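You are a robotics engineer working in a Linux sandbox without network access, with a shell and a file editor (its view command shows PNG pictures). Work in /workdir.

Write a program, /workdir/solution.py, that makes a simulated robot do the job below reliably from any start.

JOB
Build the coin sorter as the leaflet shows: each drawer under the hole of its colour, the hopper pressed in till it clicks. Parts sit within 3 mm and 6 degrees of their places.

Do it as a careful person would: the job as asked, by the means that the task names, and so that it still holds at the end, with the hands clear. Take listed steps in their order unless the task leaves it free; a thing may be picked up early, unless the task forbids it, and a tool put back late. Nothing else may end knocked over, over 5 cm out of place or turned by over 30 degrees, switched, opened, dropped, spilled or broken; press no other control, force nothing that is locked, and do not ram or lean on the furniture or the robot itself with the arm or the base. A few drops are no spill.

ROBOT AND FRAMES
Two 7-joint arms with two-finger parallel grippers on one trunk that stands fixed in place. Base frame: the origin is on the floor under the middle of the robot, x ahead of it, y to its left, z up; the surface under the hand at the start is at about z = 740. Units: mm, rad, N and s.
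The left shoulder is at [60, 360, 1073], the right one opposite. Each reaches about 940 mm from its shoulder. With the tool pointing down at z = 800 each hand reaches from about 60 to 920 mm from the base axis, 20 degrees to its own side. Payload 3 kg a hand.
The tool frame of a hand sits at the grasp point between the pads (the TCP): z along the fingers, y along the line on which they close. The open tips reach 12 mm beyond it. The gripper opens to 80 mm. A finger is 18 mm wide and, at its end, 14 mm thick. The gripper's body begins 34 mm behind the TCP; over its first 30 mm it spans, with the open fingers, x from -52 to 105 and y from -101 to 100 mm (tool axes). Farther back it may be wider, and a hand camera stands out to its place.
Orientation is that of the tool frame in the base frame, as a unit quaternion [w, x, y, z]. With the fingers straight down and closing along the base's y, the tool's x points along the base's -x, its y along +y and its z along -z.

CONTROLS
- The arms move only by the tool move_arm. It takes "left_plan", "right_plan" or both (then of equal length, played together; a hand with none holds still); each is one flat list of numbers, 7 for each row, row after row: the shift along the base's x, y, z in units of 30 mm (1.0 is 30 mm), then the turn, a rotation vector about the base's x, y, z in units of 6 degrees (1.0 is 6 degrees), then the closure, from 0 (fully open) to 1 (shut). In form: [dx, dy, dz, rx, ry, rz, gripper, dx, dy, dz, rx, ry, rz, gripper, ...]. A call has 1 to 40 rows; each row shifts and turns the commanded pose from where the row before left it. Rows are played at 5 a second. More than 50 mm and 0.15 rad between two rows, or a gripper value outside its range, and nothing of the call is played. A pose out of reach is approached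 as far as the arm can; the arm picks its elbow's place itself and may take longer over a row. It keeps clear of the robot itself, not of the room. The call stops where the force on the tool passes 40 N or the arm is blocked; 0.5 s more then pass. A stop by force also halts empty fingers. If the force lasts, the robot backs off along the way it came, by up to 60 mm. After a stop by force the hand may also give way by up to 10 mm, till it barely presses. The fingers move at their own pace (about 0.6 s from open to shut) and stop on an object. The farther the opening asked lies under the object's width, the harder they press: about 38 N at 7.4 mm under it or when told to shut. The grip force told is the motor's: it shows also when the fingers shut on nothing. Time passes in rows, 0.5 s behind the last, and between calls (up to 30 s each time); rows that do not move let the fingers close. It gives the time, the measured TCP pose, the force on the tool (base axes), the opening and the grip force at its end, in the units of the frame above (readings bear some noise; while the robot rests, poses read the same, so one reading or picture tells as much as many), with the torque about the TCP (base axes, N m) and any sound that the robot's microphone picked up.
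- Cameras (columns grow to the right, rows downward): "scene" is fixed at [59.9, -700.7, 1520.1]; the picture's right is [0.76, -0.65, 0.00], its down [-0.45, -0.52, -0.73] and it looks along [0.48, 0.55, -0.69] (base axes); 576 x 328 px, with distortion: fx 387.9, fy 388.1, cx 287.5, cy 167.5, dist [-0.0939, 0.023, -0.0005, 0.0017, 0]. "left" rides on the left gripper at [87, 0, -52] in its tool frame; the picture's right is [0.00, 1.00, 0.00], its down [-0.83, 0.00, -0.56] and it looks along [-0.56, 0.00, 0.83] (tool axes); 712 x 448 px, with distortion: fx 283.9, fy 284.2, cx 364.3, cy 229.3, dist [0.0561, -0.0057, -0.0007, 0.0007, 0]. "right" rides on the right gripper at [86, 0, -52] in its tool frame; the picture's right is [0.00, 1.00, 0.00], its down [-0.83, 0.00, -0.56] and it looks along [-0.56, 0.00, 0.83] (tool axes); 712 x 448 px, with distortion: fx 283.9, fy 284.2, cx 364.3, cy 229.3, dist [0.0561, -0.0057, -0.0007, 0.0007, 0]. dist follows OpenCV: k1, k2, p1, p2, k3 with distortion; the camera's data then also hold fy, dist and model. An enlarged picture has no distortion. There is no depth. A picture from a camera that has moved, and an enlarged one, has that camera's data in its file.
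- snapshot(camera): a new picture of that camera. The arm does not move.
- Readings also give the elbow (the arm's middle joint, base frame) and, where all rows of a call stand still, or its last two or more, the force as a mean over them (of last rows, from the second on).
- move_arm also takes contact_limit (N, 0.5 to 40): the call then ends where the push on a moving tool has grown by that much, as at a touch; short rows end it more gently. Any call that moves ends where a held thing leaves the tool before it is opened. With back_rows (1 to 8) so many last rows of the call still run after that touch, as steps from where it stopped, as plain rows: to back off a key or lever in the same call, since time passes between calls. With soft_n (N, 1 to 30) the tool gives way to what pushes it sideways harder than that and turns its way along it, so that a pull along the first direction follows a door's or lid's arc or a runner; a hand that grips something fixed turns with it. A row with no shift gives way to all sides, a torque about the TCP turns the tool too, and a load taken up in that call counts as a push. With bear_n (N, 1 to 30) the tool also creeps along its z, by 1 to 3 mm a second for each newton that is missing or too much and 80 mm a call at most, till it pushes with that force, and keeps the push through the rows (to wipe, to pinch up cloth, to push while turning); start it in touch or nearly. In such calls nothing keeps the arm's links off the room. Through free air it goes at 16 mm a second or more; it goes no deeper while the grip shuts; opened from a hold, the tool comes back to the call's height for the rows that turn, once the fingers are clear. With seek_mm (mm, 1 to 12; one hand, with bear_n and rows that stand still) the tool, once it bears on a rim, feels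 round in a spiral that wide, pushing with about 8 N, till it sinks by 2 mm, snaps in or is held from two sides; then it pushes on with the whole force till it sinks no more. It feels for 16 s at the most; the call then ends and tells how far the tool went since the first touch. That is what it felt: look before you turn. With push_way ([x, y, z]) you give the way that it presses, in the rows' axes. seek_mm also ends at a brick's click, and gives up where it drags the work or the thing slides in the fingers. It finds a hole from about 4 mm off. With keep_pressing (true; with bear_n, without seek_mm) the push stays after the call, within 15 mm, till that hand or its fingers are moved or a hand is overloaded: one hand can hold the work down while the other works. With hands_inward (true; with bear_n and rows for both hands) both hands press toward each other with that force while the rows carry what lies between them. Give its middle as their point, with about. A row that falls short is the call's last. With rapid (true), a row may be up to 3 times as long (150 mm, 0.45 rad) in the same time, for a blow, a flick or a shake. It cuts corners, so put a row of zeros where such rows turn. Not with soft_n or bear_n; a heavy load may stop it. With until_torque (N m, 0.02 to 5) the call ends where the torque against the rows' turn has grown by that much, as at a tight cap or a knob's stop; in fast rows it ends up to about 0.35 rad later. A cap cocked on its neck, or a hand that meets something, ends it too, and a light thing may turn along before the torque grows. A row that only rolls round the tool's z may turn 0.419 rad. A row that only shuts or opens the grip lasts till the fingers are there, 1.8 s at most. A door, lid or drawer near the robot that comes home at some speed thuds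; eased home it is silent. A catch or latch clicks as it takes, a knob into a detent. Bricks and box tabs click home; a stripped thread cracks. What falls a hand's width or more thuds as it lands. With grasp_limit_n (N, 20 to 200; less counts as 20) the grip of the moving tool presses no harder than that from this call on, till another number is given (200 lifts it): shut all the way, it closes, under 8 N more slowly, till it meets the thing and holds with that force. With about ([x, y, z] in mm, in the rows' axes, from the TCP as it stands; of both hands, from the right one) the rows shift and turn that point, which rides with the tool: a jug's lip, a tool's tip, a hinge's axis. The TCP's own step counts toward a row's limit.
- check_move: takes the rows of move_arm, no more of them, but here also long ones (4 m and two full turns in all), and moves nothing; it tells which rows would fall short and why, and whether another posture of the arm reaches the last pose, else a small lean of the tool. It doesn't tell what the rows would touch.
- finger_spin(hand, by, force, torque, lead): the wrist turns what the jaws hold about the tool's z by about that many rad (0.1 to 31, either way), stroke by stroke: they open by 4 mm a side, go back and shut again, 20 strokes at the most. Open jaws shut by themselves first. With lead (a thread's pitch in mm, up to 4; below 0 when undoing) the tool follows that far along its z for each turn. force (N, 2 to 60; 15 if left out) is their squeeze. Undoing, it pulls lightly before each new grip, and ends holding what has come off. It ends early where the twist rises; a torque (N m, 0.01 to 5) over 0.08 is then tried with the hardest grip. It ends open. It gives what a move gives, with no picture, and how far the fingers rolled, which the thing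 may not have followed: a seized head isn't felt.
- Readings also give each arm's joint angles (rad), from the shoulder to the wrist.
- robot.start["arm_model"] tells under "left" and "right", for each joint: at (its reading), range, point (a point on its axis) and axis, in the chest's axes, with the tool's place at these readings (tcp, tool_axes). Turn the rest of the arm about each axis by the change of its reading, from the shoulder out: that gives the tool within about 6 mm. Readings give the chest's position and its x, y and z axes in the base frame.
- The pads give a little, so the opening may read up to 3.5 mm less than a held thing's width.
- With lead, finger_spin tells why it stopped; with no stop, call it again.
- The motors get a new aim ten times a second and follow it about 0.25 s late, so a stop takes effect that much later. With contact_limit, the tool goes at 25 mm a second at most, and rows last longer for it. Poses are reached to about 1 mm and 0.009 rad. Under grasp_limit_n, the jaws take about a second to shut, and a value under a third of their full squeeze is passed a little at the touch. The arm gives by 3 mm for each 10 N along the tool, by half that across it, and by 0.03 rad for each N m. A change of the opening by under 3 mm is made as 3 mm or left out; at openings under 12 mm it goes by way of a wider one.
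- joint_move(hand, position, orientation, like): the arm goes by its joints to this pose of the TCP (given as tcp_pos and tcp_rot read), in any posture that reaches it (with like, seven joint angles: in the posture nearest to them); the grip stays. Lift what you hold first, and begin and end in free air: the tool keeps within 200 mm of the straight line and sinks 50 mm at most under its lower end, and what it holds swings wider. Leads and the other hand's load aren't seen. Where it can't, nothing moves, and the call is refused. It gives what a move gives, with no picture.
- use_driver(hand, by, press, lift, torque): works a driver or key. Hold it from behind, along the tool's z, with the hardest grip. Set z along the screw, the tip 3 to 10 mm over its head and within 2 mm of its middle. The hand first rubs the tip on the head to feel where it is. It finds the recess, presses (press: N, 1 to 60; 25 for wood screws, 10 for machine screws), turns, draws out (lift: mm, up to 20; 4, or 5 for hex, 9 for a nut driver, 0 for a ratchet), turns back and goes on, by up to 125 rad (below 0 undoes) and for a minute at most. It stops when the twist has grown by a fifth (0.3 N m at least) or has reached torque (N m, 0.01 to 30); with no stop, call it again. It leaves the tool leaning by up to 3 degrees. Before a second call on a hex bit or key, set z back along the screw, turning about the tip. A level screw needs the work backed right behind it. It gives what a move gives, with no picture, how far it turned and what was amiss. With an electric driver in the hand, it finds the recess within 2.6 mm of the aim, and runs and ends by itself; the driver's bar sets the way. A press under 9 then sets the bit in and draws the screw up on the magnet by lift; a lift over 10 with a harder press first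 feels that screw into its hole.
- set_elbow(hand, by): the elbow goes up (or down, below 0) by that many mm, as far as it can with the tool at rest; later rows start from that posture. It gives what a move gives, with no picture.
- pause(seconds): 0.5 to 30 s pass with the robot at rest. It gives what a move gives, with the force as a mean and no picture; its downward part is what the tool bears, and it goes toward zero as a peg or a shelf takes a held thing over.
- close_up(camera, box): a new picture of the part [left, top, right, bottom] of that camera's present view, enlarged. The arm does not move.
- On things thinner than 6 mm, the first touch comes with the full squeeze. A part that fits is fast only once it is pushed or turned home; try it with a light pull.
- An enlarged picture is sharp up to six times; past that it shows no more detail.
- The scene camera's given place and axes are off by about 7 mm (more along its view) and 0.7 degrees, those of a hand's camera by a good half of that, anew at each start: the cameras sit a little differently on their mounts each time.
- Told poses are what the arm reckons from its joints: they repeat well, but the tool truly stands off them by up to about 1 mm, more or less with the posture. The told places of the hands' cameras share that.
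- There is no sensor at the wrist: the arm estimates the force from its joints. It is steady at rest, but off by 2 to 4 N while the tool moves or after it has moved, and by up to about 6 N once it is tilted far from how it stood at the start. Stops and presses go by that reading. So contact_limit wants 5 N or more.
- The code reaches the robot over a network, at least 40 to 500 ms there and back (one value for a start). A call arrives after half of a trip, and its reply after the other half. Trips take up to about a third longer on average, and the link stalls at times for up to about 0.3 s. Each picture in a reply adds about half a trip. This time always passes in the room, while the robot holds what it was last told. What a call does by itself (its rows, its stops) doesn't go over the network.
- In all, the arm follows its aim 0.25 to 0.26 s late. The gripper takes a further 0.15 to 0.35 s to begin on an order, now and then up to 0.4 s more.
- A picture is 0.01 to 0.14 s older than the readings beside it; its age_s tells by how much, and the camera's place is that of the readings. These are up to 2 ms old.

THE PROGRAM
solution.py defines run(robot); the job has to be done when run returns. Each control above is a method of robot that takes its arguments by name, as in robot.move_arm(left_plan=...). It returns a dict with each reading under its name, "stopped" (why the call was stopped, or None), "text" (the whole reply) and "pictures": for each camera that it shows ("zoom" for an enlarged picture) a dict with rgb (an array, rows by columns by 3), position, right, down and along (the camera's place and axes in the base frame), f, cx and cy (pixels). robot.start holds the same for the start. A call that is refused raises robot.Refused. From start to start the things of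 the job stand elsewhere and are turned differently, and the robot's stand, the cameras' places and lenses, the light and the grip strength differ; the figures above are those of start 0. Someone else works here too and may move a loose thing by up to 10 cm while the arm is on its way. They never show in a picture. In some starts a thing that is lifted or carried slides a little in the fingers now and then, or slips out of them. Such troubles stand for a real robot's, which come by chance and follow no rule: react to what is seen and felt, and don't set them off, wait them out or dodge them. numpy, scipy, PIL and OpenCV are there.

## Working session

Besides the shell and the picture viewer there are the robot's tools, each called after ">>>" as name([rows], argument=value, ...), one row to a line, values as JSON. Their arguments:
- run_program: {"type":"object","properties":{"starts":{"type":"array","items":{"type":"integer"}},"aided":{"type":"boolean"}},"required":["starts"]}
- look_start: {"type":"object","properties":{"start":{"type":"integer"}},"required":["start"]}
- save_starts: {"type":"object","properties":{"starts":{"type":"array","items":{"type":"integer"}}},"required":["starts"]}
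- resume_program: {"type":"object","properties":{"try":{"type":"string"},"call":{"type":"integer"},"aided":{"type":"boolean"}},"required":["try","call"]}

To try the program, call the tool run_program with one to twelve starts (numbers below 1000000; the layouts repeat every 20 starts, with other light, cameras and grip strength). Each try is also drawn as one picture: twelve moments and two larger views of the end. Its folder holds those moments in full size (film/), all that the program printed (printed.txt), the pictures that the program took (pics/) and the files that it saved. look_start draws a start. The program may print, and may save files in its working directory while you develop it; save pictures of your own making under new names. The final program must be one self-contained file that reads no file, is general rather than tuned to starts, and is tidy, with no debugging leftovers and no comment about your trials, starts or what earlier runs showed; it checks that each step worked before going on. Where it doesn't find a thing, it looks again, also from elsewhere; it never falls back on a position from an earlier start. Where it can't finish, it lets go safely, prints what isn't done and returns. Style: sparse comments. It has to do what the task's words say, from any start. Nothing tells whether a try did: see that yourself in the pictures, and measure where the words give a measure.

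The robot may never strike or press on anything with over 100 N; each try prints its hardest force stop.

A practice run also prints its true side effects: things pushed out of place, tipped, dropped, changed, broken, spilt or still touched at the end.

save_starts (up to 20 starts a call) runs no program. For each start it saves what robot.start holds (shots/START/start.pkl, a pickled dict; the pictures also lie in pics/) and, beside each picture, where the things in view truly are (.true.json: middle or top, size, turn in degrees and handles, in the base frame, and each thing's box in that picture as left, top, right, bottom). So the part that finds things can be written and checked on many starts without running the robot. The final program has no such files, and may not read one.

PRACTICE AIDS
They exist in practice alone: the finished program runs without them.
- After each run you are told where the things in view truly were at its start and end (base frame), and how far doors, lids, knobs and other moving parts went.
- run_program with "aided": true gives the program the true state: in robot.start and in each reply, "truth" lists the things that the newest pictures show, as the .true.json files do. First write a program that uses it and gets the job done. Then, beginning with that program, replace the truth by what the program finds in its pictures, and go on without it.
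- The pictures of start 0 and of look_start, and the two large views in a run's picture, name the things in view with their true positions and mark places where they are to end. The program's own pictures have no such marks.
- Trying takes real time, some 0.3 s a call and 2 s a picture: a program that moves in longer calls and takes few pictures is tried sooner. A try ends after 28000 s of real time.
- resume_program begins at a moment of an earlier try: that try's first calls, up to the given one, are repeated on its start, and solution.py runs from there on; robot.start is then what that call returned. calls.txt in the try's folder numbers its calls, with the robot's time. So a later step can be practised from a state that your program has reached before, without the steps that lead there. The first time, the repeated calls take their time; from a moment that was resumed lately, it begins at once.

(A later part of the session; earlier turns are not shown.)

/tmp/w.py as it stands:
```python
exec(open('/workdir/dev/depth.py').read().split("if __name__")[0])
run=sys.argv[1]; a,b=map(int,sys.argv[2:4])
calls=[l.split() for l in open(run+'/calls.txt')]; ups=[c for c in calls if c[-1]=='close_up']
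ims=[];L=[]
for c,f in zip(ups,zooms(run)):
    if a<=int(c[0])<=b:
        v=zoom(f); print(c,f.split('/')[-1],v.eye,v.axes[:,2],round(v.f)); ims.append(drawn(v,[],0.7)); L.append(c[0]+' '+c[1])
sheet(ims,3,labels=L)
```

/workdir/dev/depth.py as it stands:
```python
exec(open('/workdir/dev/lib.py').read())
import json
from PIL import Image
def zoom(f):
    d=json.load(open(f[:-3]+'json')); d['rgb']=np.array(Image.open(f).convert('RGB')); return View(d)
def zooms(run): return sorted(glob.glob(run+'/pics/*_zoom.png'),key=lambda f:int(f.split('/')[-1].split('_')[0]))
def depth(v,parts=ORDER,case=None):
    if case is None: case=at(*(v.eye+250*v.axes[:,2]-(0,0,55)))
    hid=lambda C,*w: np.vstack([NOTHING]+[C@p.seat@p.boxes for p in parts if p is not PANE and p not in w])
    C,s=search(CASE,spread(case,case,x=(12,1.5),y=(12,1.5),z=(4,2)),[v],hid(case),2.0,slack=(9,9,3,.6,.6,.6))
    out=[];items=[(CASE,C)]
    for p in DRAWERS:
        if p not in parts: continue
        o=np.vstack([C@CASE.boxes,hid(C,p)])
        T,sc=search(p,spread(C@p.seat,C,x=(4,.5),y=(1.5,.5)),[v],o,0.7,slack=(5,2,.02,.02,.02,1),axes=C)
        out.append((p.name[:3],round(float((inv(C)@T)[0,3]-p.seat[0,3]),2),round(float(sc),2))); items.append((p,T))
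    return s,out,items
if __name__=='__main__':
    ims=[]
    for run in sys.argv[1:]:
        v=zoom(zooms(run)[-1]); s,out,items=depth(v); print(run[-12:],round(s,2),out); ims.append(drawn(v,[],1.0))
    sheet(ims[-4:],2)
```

>>> run_program(starts=[324,323])

```text
start 324: the program ran to its end; ended at 1132 s after 869 calls; force stops 0; side effects: none; picture: runs/047_start324/film.png
truly, at the start (base frame, mm): tall divider middle [693.0, 66.0, 792.0], turned -90.0 degrees; short divider middle [608.0, 66.0, 784.0], turned -90.0 degrees; coin ramp middle [635.0, 215.0, 754.0], turned 110.0 degrees; front pane middle [713.0, -361.0, 786.0], turned -90.0 degrees; yellow coin drawer middle [513.0, 16.0, 761.0], turned 81.0 degrees; red coin drawer middle [485.0, -99.0, 761.0], turned -90.0 degrees; green coin drawer middle [518.0, -192.0, 761.0], turned 7.0 degrees; sorter lid middle [628.0, -354.0, 782.0], turned -102.0 degrees; coin hopper middle [498.0, -342.0, 762.0], turned -41.0 degrees; sorter kit board middle [588.0, -99.0, 753.0], turned -90.0 degrees; sorter case middle [647.0, -99.0, 806.0], turned -90.0 degrees
truly, at the end (base frame, mm): tall divider middle [660.0, -69.0, 791.0], turned 0.0 degrees; short divider middle [660.0, -129.0, 783.0], turned 0.0 degrees; coin ramp middle [661.0, -101.0, 825.0], turned -90.0 degrees; front pane middle [632.0, -100.0, 826.0], turned -90.0 degrees; yellow coin drawer middle [651.0, -99.0, 771.0], turned -90.0 degrees; red coin drawer middle [651.0, -158.0, 771.0], turned -90.0 degrees; green coin drawer middle [651.0, -40.0, 771.0], turned -90.0 degrees; sorter lid middle [659.0, -99.0, 890.0], turned -90.0 degrees; coin hopper middle [660.0, -39.0, 880.0], turned -68.0 degrees

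start 323: the program ran to its end; ended at 1044 s after 632 calls; force stops 0; side effects: none; picture: runs/047_start323/film.png
truly, at the start (base frame, mm): tall divider middle [743.0, 116.0, 792.0], turned -90.0 degrees; short divider middle [658.0, 116.0, 784.0], turned -90.0 degrees; coin ramp middle [622.0, 212.0, 754.0], turned -26.0 degrees; front pane middle [763.0, -311.0, 786.0], turned -90.0 degrees; yellow coin drawer middle [532.0, 81.0, 761.0], turned -176.0 degrees; red coin drawer middle [597.0, -49.0, 761.0], turned 94.0 degrees; green coin drawer middle [471.0, -18.0, 759.0], turned -161.0 degrees; sorter lid middle [668.0, -294.0, 782.0], turned -99.0 degrees; coin hopper middle [524.0, -301.0, 762.0], turned -82.0 degrees; sorter case middle [697.0, -49.0, 806.0], turned -90.0 degrees; sorter kit board middle [638.0, -49.0, 753.0], turned -90.0 degrees; sorter leaflet middle [951.0, -137.0, 873.0], turned -78.0 degrees
truly, at the end (base frame, mm): tall divider middle [711.0, -19.0, 791.0], turned 0.0 degrees; short divider middle [711.0, -79.0, 783.0], turned 0.0 degrees; coin ramp middle [711.0, -51.0, 825.0], turned -90.0 degrees; front pane middle [682.0, -48.0, 826.0], turned -90.0 degrees; yellow coin drawer middle [701.0, -49.0, 771.0], turned -90.0 degrees; red coin drawer middle [701.0, -109.0, 771.0], turned -90.0 degrees; green coin drawer middle [701.0, 10.0, 771.0], turned -90.0 degrees; sorter lid middle [618.0, -44.0, 780.0], turned -91.0 degrees; coin hopper middle [524.0, -301.0, 762.0], turned -82.0 degrees
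Stopped, because the right arm has no clear way. Not in place: lid, hopper.
```

```bash
cd /workdir; tail -130 runs/047_start323/calls.txt | awk '{printf "%s:%s:%s ",$1,$2,substr($4,1,4)}'; echo; python3 /tmp/w.py runs/047_start323 500 640 | cut -c1-140
```

```text
503:827.6:move 504:831.6:join 505:833.0:paus 506:833.3:clos 507:834.6:move 508:835.7:move 509:836.7:move 510:837.7:move 511:840.5:move 512:841.5:move 513:842.6:move 514:843.7:move 515:844.7:move 516:846.0:paus 517:846.3:clos 518:848.3:move 519:849.7:move 520:850.7:move 521:852.9:move 522:854.2:move 523:855.6:paus 524:855.9:clos 525:857.1:move 526:858.2:move 527:859.2:move 528:860.2:move 529:864.5:move 530:867.4:move 531:872.1:move 532:873.1:move 533:874.5:paus 534:874.8:clos 535:877.0:move 536:879.1:move 537:880.4:move 538:883.8:join 539:885.2:paus 540:885.5:clos 541:889.7:move 542:891.0:move 543:894.1:move 544:895.4:paus 545:895.8:clos 546:897.3:paus 547:897.6:clos 548:899.7:move 549:901.0:paus 550:901.4:clos 551:904.3:move 552:907.4:join 553:908.5:move 554:909.8:paus 555:910.1:clos 556:913.4:move 557:914.4:move 558:915.4:move 559:916.5:move 560:917.5:move 561:918.8:paus 562:919.1:clos 563:920.6:move 564:922.2:move 565:923.6:move 566:924.7:move 567:926.1:move 568:928.3:move 569:930.0:move 570:931.3:paus 571:933.0:move 572:935.0:move 573:938.9:move 574:940.2:paus 575:940.6:clos 576:942.3:move 577:944.4:move 578:945.7:paus 579:946.0:clos 580:948.3:move 581:949.6:paus 582:949.9:clos 583:952.6:move 584:953.9:paus 585:954.2:clos 586:961.3:move 587:963.7:move 588:965.0:paus 589:965.4:clos 590:970.4:move 591:973.7:move 592:976.0:move 593:978.7:move 594:981.5:join 595:982.8:paus 596:983.1:clos 597:984.5:move 598:986.9:move 599:988.2:paus 600:988.5:clos 601:990.0:paus 602:990.3:clos 603:992.5:move 604:993.9:paus 605:994.2:clos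 606:996.4:move 607:998.5:move 608:999.8:paus 609:1000.1:clos 610:1005.0:move 611:1007.5:move 612:1009.8:move 613:1011.7:move 614:1015.0:move 615:1016.3:paus 616:1016.6:clos 617:1018.0:move 618:1020.3:move 619:1021.5:paus 620:1021.9:clos 621:1023.4:paus 622:1023.7:clos 623:1025.8:move 624:1027.1:paus 625:1027.5:clos 626:1029.8:move 627:1031.8:move 628:1033.1:paus 629:1033.4:clos 630:1038.7:move 631:1041.2:move 632:1043.5:move 
['502', '825.1', 's', 'close_up'] 555_zoom.png [435.1 190.5 947.9] [ 0.62 -0.   -0.79] 939
['506', '833.3', 's', 'close_up'] 559_zoom.png [583.7 189.7 912.3] [-0. -0. -1.] 659
['517', '846.3', 's', 'close_up'] 570_zoom.png [583.1 189.  863. ] [-0. -0. -1.] 465
['524', '855.9', 's', 'close_up'] 577_zoom.png [641.8 -48.5 911. ] [-0. -0. -1.] 294
['534', '874.8', 's', 'close_up'] 588_zoom.png [707.7 -50.2 873.1] [ 0.01  0.   -1.  ] 294
['540', '885.5', 's', 'close_up'] 594_zoom.png [524.8  20.  980.8] [ 0.69 -0.28 -0.67] 486
['545', '895.8', 's', 'close_up'] 599_zoom.png [ 652.8 -284.9  997.8] [ 0.09  0.   -1.  ] 294
['547', '897.6', 's', 'close_up'] 601_zoom.png [ 652.8 -284.8  997.7] [ 0.09  0.   -1.  ] 742
['550', '901.4', 's', 'close_up'] 604_zoom.png [ 532.9 -284.2  931.1] [ 0.62 -0.   -0.79] 676
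['555', '910.1', 's', 'close_up'] 609_zoom.png [ 682.9 -212.6  886.5] [-0.09 -0.56 -0.82] 345
['562', '919.1', 's', 'close_up'] 617_zoom.png [ 681.9 -213.   836.6] [-0.09 -0.56 -0.82] 294
['575', '940.6', 's', 'close_up'] 630_zoom.png [ 505.9 -126.   991.2] [ 0.69  0.28 -0.67] 400
['579', '946.0', 's', 'close_up'] 634_zoom.png [ 587.5  -40.6 1041.2] [ 0.14 -0.   -0.99] 339
['582', '949.9', 's', 'close_up'] 637_zoom.png [ 485.4 -119.4  988.1] [ 0.54  0.3  -0.79] 318
['585', '954.2', 's', 'close_up'] 640_zoom.png [484.7  38.7 988.3] [ 0.54 -0.31 -0.78] 320
['589', '965.4', 's', 'close_up'] 645_zoom.png [ 595.6  -35.9 1057.6] [ 0.09  0.   -1.  ] 294
['596', '983.1', 's', 'close_up'] 652_zoom.png [ 505.1 -125.8  991.5] [ 0.69  0.28 -0.67] 400
['600', '988.5', 's', 'close_up'] 656_zoom.png [ 600.3  -37.2 1006.9] [ 0.09 -0.   -1.  ] 294
['602', '990.3', 's', 'close_up'] 658_zoom.png [ 600.2  -37.1 1006.9] [ 0.09 -0.   -1.  ] 763
['605', '994.2', 's', 'close_up'] 661_zoom.png [479.3 -37.1 940.2] [ 0.62  0.   -0.79] 669
['609', '1000.1', 's', 'close_up'] 665_zoom.png [ 595.4  -36.3 1057.5] [ 0.09  0.   -1.  ] 294
['616', '1016.6', 's', 'close_up'] 673_zoom.png [ 504.7 -124.7  991.2] [ 0.69  0.27 -0.67] 400
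['620', '1021.9', 's', 'close_up'] 677_zoom.png [ 599.5  -36.9 1007.7] [ 0.09  0.   -1.  ] 294
['622', '1023.7', 's', 'close_up'] 679_zoom.png [ 599.5  -36.9 1007.6] [ 0.09  0.   -1.  ] 764
['625', '1027.5', 's', 'close_up'] 682_zoom.png [479.8 -36.7 940.3] [ 0.62 -0.   -0.79] 669
['629', '1033.4', 's', 'close_up'] 686_zoom.png [ 595.9  -36.6 1056.3] [ 0.09  0.   -1.  ] 294
```

View /workdir/runs/047_start323/film.png

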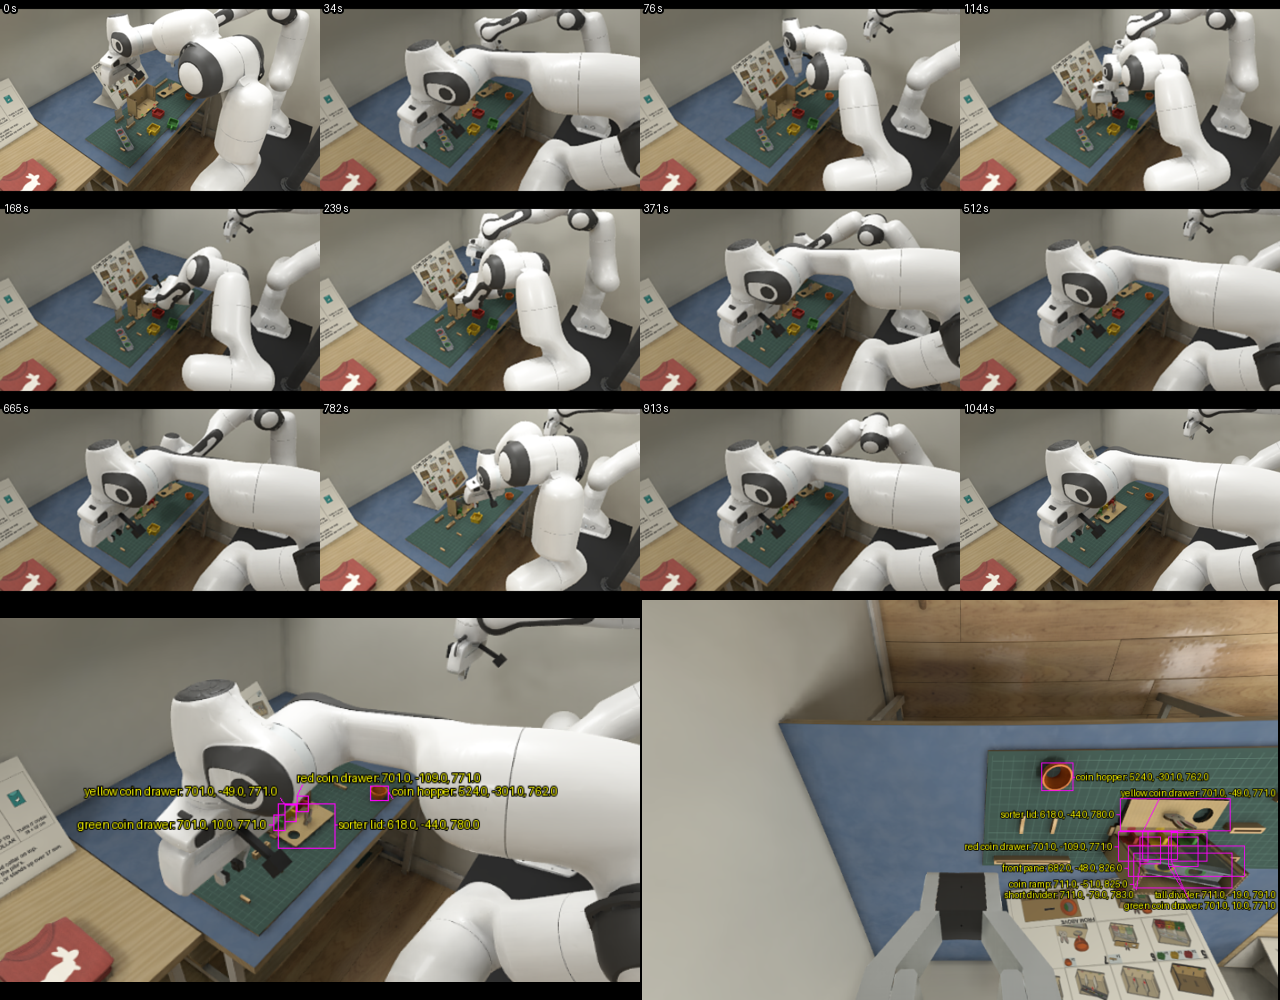

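```bash
cd /workdir; wc -l src/*.py; cat src/70_handle.py
```

```text
  124 src/10_geom.py
  269 src/20_kit.py
  272 src/30_vision.py
  236 src/40_arm.py
  206 src/50_cell.py
  238 src/60_find.py
  297 src/70_handle.py
  250 src/80_build.py
   15 src/90_run.py
 1907 total
# ---------------------------------------------------------------- taking and laying down

ABOVE, UNSLOT = at(z=50), at(z=25)
Pick = namedtuple("Pick", "cost pose grasp snug away out onward", defaults=(False, None, None, ()))


def room(boxes, stops, obstacles, step=10):
    return min(clearance(T @ boxes, obstacles, 10) for T in route(stops, step))


def is_free(boxes, T, obstacles, shift, least):
    """Whether a shift from T keeps the least gap, or at any rate does not narrow the gap there is."""
    return room(boxes, [T, shift @ T], obstacles, 5) > min(clearance(T @ boxes, obstacles) - 1, least)


def handovers(part, hold, opening, grasps):
    """Picks, in the frame of a hand that holds a part, by which the other hand can take it."""
    holder, picks = hand_boxes(opening), []
    for grasp, twin in itertools.product(grasps, part.twins):
        tool, hand = hold @ twin @ grasp.pose, hand_boxes(grasp.opening)
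        if tool[2, 2] < 0.35 and (gap := clearance(tool @ hand, holder, 25)) > 7:
            picks.append(Pick(grasp.cost - gap / 3, hold @ twin, grasp))
    return sorted(picks, key=lambda pick: pick.cost)


class Handler(Finder):

    def picks(self, part, grasps, margin, pose=None, without=()):
        """The ways to take a part from where it is, cheapest first; those that have missed before come late."""
        obstacles, picks = self.obstacles(part, *without), []
        for grasp, twin in itertools.product(grasps, part.twins):
            T = (self.poses[part] if pose is None else pose) @ twin
            tool = T @ grasp.pose
            if tool[2, 2] < 0 and (gap := clearance(tool @ hand_boxes(grasp.opening), obstacles, 7)) > margin:
                picks.append(Pick(grasp.cost - gap + sum(3 * near(tool, miss, 12, 25) for miss in self.missed), T, grasp, gap < 1.5))
        return sorted(picks, key=lambda pick: pick.cost)

    def with_ways(self, part, pick):
        """The pick with the shifts along which the hand comes in and the part goes out, or None."""
        tool, hand, obstacles = pick.pose @ pick.grasp.pose, hand_boxes(pick.grasp.opening), self.obstacles(part)
        shifts = (ABOVE, at(*tool[:3, 2] * -50), at(*self.case[:3, :3] @ (-35, 0, 35)), at(*self.case[:3, :3] @ (-50, 0, 3)))
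        solid = np.vstack([obstacles, pick.pose @ part.boxes])
        away = next((shift for shift in shifts if is_free(hand, tool, solid, shift, 2)), None)
        out = next((shift for shift in shifts if is_free(hand, tool, obstacles, shift, 1)
                    and is_free(part.boxes, pick.pose, obstacles, shift, -1.5)), None)
        return None if away is None or out is None else pick._replace(away=away, out=UNSLOT if self.is_stored(part) else out)

    def fits(self, arm, part, grasp, way):
        """Whether an arm can bring a part, held by this grasp, through the poses in way."""
        tools = [T @ grasp.pose for T in way]
        return (room(hand_boxes(grasp.width + 12), tools, self.obstacles(part)) > 1.5
                and bool(arm.postures(tools[0], tools[1:])))

    def choose(self, part, picks, way=(), arms=None):
        """The best arm and pick to take a part and bring it through the poses in way, or None."""
        if way:
            obstacles, ranked = self.obstacles(part), []
            for pick in picks:
                hand = pick.grasp.pose @ hand_boxes(pick.grasp.width + 12)
                if clearance(way[-1] @ hand, obstacles, 3) > 1.5 and (gap := room(hand, way, obstacles)) > 1.5:
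                    ranked.append(pick._replace(cost=pick.cost + norm(delta(pick.pose, way[0])[1]) / 200 - min(gap, 5)))
                if len(ranked) == 60:
                    break
            picks = sorted(ranked, key=lambda pick: pick.cost)
        for pick in filter(None, (self.with_ways(part, pick) for pick in picks[:40])):
            tool = pick.pose @ pick.grasp.pose
            for arm in arms or self.arms_for(tool[:3, 3]):
                if arm.postures(pick.away @ tool, [tool, pick.out @ tool]) and (not way or self.fits(arm, part, pick.grasp, way)):
                    return arm, pick._replace(onward=[T @ pick.grasp.pose for T in (pick.out @ pick.pose, *way)])
        return None

    def grip(self, arm, part, pick):
        """Close the fingers on a part; False if it was not where it had been seen."""
        grasp, self.poses[part] = pick.grasp, pick.pose
        arm.set_width(grasp.opening)
        self.travel(arm, pick.away @ pick.pose @ grasp.pose, [pick.pose @ grasp.pose], pick.onward)
        if not self.recheck(arm, part, 4.0):
            return False
        tool = self.poses[part] @ grasp.pose
        arm.settle(pick.away @ tool, 0.6, 0.4)
        if arm.creep(tool, 25) and not pick.snug:
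            arm.settle(tool, 0.5, 0.3)
        if near(arm.pose, tool, 2.5, 2) and self.recheck(arm, part, 2.5):
            error = inv(arm.pose) @ self.poses[part] @ grasp.pose
            if abs(error[1, 3]) > 0.8:
                arm.move(arm.pose @ at(y=error[1, 3]), 20)
            if pick.snug:
                arm.move(arm.pose @ at(z=1.5), 10)
            arm.set_width(0)
            if max(grasp.width - 3.7, 0.8 * grasp.width - 1.2) < arm.width < grasp.width + 1.3:
                in_plane = twist(error[:3, 3] * (1, 0, 1), delta(np.eye(4), error)[1] * (0, 1, 0))
                arm.held, arm.hold, arm.grasp, arm.drift = part, in_plane @ inv(grasp.pose), grasp, np.eye(4)
                del self.poses[part]
                return True
            arm.set_width(grasp.opening)
        self.missed.append(tool)
        arm.move(pick.away @ arm.pose, 60)
        return False

    def take(self, part, arm, pick):
        self.park(self.other(arm))
        if not self.grip(arm, part, pick):
            return False
        out = pick.out @ arm.pose
        arm.move(at(*pick.out[:3, 3] * 0.45) @ arm.pose, 40)
        arm.move(out)
        return True

    def meeting(self, giver, pick):
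        """Where above the mat the giver's tool should be for a handover, or None."""
        taker, relative, options = self.other(giver), pick.pose @ pick.grasp.pose, []
        across = Rotation.align_vectors([(0, -giver.side, 0)], [(0, 0, 1) - relative[:3, 2]])[0].as_rotvec(degrees=True)
        for pitch, yaw, height in itertools.product(range(0, 360, 30), (0, 25, -25), (150, 220)):
            T = at(*put(self.case, (-130, 0, height))) @ rz(yaw) @ ry(pitch) @ twist((0, 0, 0), across)
            if max(T[2, 2], (T @ relative)[2, 2], -T[0, 2] - 0.3, -(T @ relative)[0, 2] - 0.3) < 0.15:
                options.append((height / 60 + abs(yaw) / 50, T))
        best, obstacles = (np.inf, None), self.obstacles()
        for cost, T in options:
            mine, theirs = giver.postures(T, [T @ at(z=-70)]), taker.postures(T @ relative @ at(z=-80), [T @ relative])
            if mine and theirs and cost + mine[0][0] + theirs[0][0] < best[0]:
                if all(self.arm_is_clear(arm, found[0][1][None], obstacles, 30) for arm, found in ((giver, mine), (taker, theirs))):
                    best = cost + mine[0][0] + theirs[0][0], T
        return best[1]

    def hand_over(self, giver, picks):
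        """Pass the held part to the other hand by one of the picks; False if none can be used."""
        part, taker = giver.held, self.other(giver)
        for pick in itertools.islice(picks, 6):
            T, twin = self.meeting(giver, pick), inv(giver.hold) @ pick.pose
            if T is None:
                continue
            self.park(taker)
            self.travel(giver, T, [T @ at(z=-70)])
            giver.drift = np.eye(4)
            self.gauge_hold(giver)
            pose = giver.held_pose() @ twin
            try:
                taken = self.grip(taker, part, pick._replace(pose=pose, away=at(*(pose @ pick.grasp.pose)[:3, 2] * -80)))
            finally:
                self.poses.pop(part, None)
            if taken:
                giver.held = None
                giver.set_width(giver.grasp.opening)
                giver.move(giver.pose @ at(z=-70), 80)
                self.park(giver)
                return True
            giver.rest()
        return False

    def gauge_hold(self, arm):
        view = arm.look(corners(arm.held_pose() @ arm.held.boxes))
        if arm.held in LOOSE or arm.grasp.width > 10:
            self.find_hold(arm, [view], 2.0)

    def any_pick(self, part, way):
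        """An arm and a pick that get a part into a hand at all, if possible ready for one handover."""
        picks = [pick._replace(cost=pick.cost + 3 * (not handovers(part, inv(pick.grasp.pose), pick.grasp.opening, part.grasps)))
                 for pick in self.picks(part, all_grasps(part), 0.2)[:150]]
        arms = sorted(self.arms_for(self.poses[part][:3, 3]),
                      key=lambda arm: not any(self.fits(self.other(arm), part, grasp, way) for grasp in part.grasps[:4]))
        return self.choose(part, sorted(picks, key=lambda pick: pick.cost), arms=arms)

    def regrasp(self, arm, way):
        """Pass the held part from hand to hand until one holds it so that it can go this way."""
        part = arm.held
        for _ in range(3):
            taker = self.other(arm)
            good = [grasp for grasp in part.grasps if self.fits(taker, part, grasp, way)]
            if self.hand_over(arm, handovers(part, arm.hold, arm.grasp.opening, good)):
                return taker
            onward = (pick for pick in handovers(part, arm.hold, arm.grasp.opening, all_grasps(part))
                      if handovers(part, inv(pick.grasp.pose), pick.grasp.opening, part.grasps))
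            if not self.hand_over(arm, onward):
                break
            arm = taker
        raise Trouble(f"the {part.name} could not be taken the right way round")

    def let_go(self, arm):
        part = arm.held
        self.poses[part], arm.held = arm.held_pose(), None
        arm.set_width(arm.grasp.width + 12)
        shifts = (at(z=60), at(*arm.pose[:3, 2] * -60))
        away = next((shift for shift in shifts if is_free(arm.bulk(), arm.pose, self.obstacles(), shift, 0.5)), shifts[0])
        arm.move(away @ arm.pose, 60)

    def free_spots(self, part, needed=NOTHING):
        """Poses on the mat, nearest first, where a part lies clear and can be taken up again."""
        reserved = self.case @ box((-150, 0), (-115, 115), (MAT, 100))
        obstacles = np.vstack([self.things(part), self.case @ BOARD[2:], needed])
        here = inv(self.case) @ self.poses.get(part, self.case)
        places = sorted(grid(range(-185 if part in LOOSE else -113, -40, 24), range(-336, 337, 24), MAT + part.foot), key=lambda p: norm(p - here[:3, 3]))
        for place in places:
            for turn in part.turns:
                T = self.case @ at(*place) @ rz(turn)
                on_mat = np.abs(put(inv(self.case @ BOARD[0]), corners(T @ part.boxes))[:, :2]).max() < 1
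                hand = T @ part.grasps[0].pose @ hand_boxes(part.grasps[0].opening)
                if on_mat and clearance(T @ part.boxes, np.vstack([obstacles, [reserved]])) > 14 and clearance(hand, obstacles) > 8:
                    yield T

    def lay_down(self, arm, T):
        self.travel(arm, ABOVE @ T @ inv(arm.hold), [T @ inv(arm.hold)])
        arm.drift = np.eye(4)
        with suppress(Trouble):
            self.gauge_hold(arm)
        arm.move(at(z=25) @ T @ inv(arm.hold), 60)
        arm.creep(T @ inv(arm.hold))
        self.let_go(arm)

    def restage(self, part, needed=NOTHING, way=()):
        """Lay a loose part down afresh: upright, off the needed room and ready to go the way; False if one hand cannot."""
        picks, spots = self.picks(part, all_grasps(part), 2.0), itertools.islice(self.free_spots(part, needed), 0, 240, 4)
        ready = (T for T in spots if not way or self.choose(part, self.picks(part, part.grasps, 2.5, T), way))
        for T in itertools.islice(ready, 12):
            if plan := self.choose(part, picks, [ABOVE @ T, T]):
                if self.take(part, *plan):
                    self.lay_down(plan[0], T)
                return True
        return False

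    def slides(self, part, without=()):
        """Clear shifts of a part along the mat, those to the most open places first."""
        T, obstacles = self.poses[part], self.obstacles(part, *without)
        upright = np.vstack([self.things(part, *without), self.case @ BOARD[2:]])
        gaps = np.array([clearance(T @ part.boxes, obstacle[None], 5) for obstacle in obstacles])
        middle, least = put(T, part.points.mean(0)), min(gaps.min(), 0) - 2
        shifts = [at(*self.case[:3, :3] @ put(rz(turn), (length, 0, 0))) for turn in range(0, 360, 30) for length in (45, 85, 125)]
        shifts = [shift for shift in shifts if (np.abs(put(inv(self.case) @ shift, middle)[:2] + (20, 0)) < (155, 370)).all()
                  and room(part.boxes, [T, shift @ T], obstacles) > least and room(part.boxes, [T, shift @ T], obstacles[gaps > 4]) > 3]
        return sorted(shifts, key=lambda shift: norm(shift[:3, 3]) / 2 - sum(
            clearance(np.array([at(*p) @ box(*[(-1, 1)] * 3)]), upright, 70) for p in corners(shift @ T @ part.boxes[:1])))

    def freeing_slides(self, part, without=()):
        """Slides after which a part can be gripped, each with the room that all this needs."""
        start = self.poses[part]
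        for shift in self.slides(part, without):
            T = shift @ start
            if part not in LOOSE and abs(T[2, 1]) > 0.8:
                flat = self.laid_flat(part, T, MAT)
                T = flat if clearance(flat @ part.boxes, self.obstacles(part, *without)) > -1 else T
            for pick in self.picks(part, all_grasps(part), 0.2, T, without)[:1]:
                hand = pick.pose @ pick.grasp.pose @ hand_boxes(pick.grasp.opening)
                yield shift, np.vstack([hand, *(P @ part.boxes for P in route([start, T], 25))])

    def drags(self, part, shifts):
        """Poses of the shut fingertips on a part, each with one of the shifts, best first."""
        T, obstacles, hand, options = self.poses[part], self.obstacles(part), hand_boxes(0), []
        points, middle = put(T, np.vstack([points for points, _, _ in part.sites])), put(T, part.points.mean(0))
        for rank, shift in enumerate(shifts):
            for point, yaw, tilt in itertools.product(points, range(0, 360, 30), (0, 30, 45, 56)):
                tool = at(*point) @ at(z=2) @ rz(yaw) @ ry(tilt) @ DOWN @ at(9 * (tilt > 0), 0, -12)
                if clearance(tool @ hand, obstacles, 3) > 2 and room(hand, [at(z=40) @ tool, tool, shift @ tool], obstacles) > 2:
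                    aside = norm(np.cross(point - middle, shift[:3, 3])) / norm(shift[:3, 3])
                    options.append((8 * rank + aside + norm(point - middle) / 4 + tilt / 10 + abs(yaw - 180) / 60, tool, shift))
        return [option[1:] for option in sorted(options, key=lambda option: option[0])]

    def drag(self, part, shifts):
        """Draw a part along by one of the shifts; False if the fingertips cannot get at it."""
        for tool, shift in self.drags(part, shifts)[:40]:
            for arm in self.arms_for(tool[:3, 3]):
                if arm.postures(at(z=40) @ tool, [tool, shift @ tool]):
                    self.park(self.other(arm))
                    arm.set_width(0)
                    self.travel(arm, at(z=40) @ tool, [tool, shift @ tool])
                    arm.creep(at(z=-4) @ tool, 20, 5.0)
                    arm.rows(shift[:3, 3], np.zeros(3), int(norm(shift[:3, 3]) / 4) + 8, bear_n=5, push_way=[0, 0, -1])
                    arm.move(ABOVE @ arm.pose, 60)
                    self.lose(part, shift @ self.poses[part])
                    return True
        return False

    def rake(self, part):
        """One step toward freeing a part that cannot be gripped: draw it out, or first move a neighbour."""
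        self.survey(part)
        if part not in self.poses or self.drag(part, [shift for shift, _ in itertools.islice(self.freeing_slides(part), 3)]):
            return
        neighbours = [other for other in self.lying() if other is not part]
        options = [([other for other in neighbours if clearance(self.poses[other] @ other.boxes, needed) < 12], needed)
                   for _, needed in itertools.islice(self.freeing_slides(part, neighbours), 8)]
        for blockers, needed in sorted(options, key=lambda option: len(option[0]))[:3]:
            for other in blockers:
                self.locate(other)
                if self.restage(other, needed):
                    return
        if not self.drag(part, self.slides(part)[:3]):
            raise Trouble(f"the {part.name} cannot be got at")

    def unload(self, arm):
        """Put down what a hand holds: on a free spot, or else on what is below it."""
        part = arm.held
        for T in itertools.islice(self.free_spots(part), 0, 48, 4):
            if self.fits(arm, part, arm.grasp._replace(pose=inv(arm.hold)), [ABOVE @ T, T]):
                with suppress(Trouble):
                    return self.lay_down(arm, T)
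        arm.creep(at(z=self.case[2, 3] + MAT - corners(arm.pose @ arm.bulk())[:, 2].min()) @ arm.pose, 25)
        self.let_go(arm)
```

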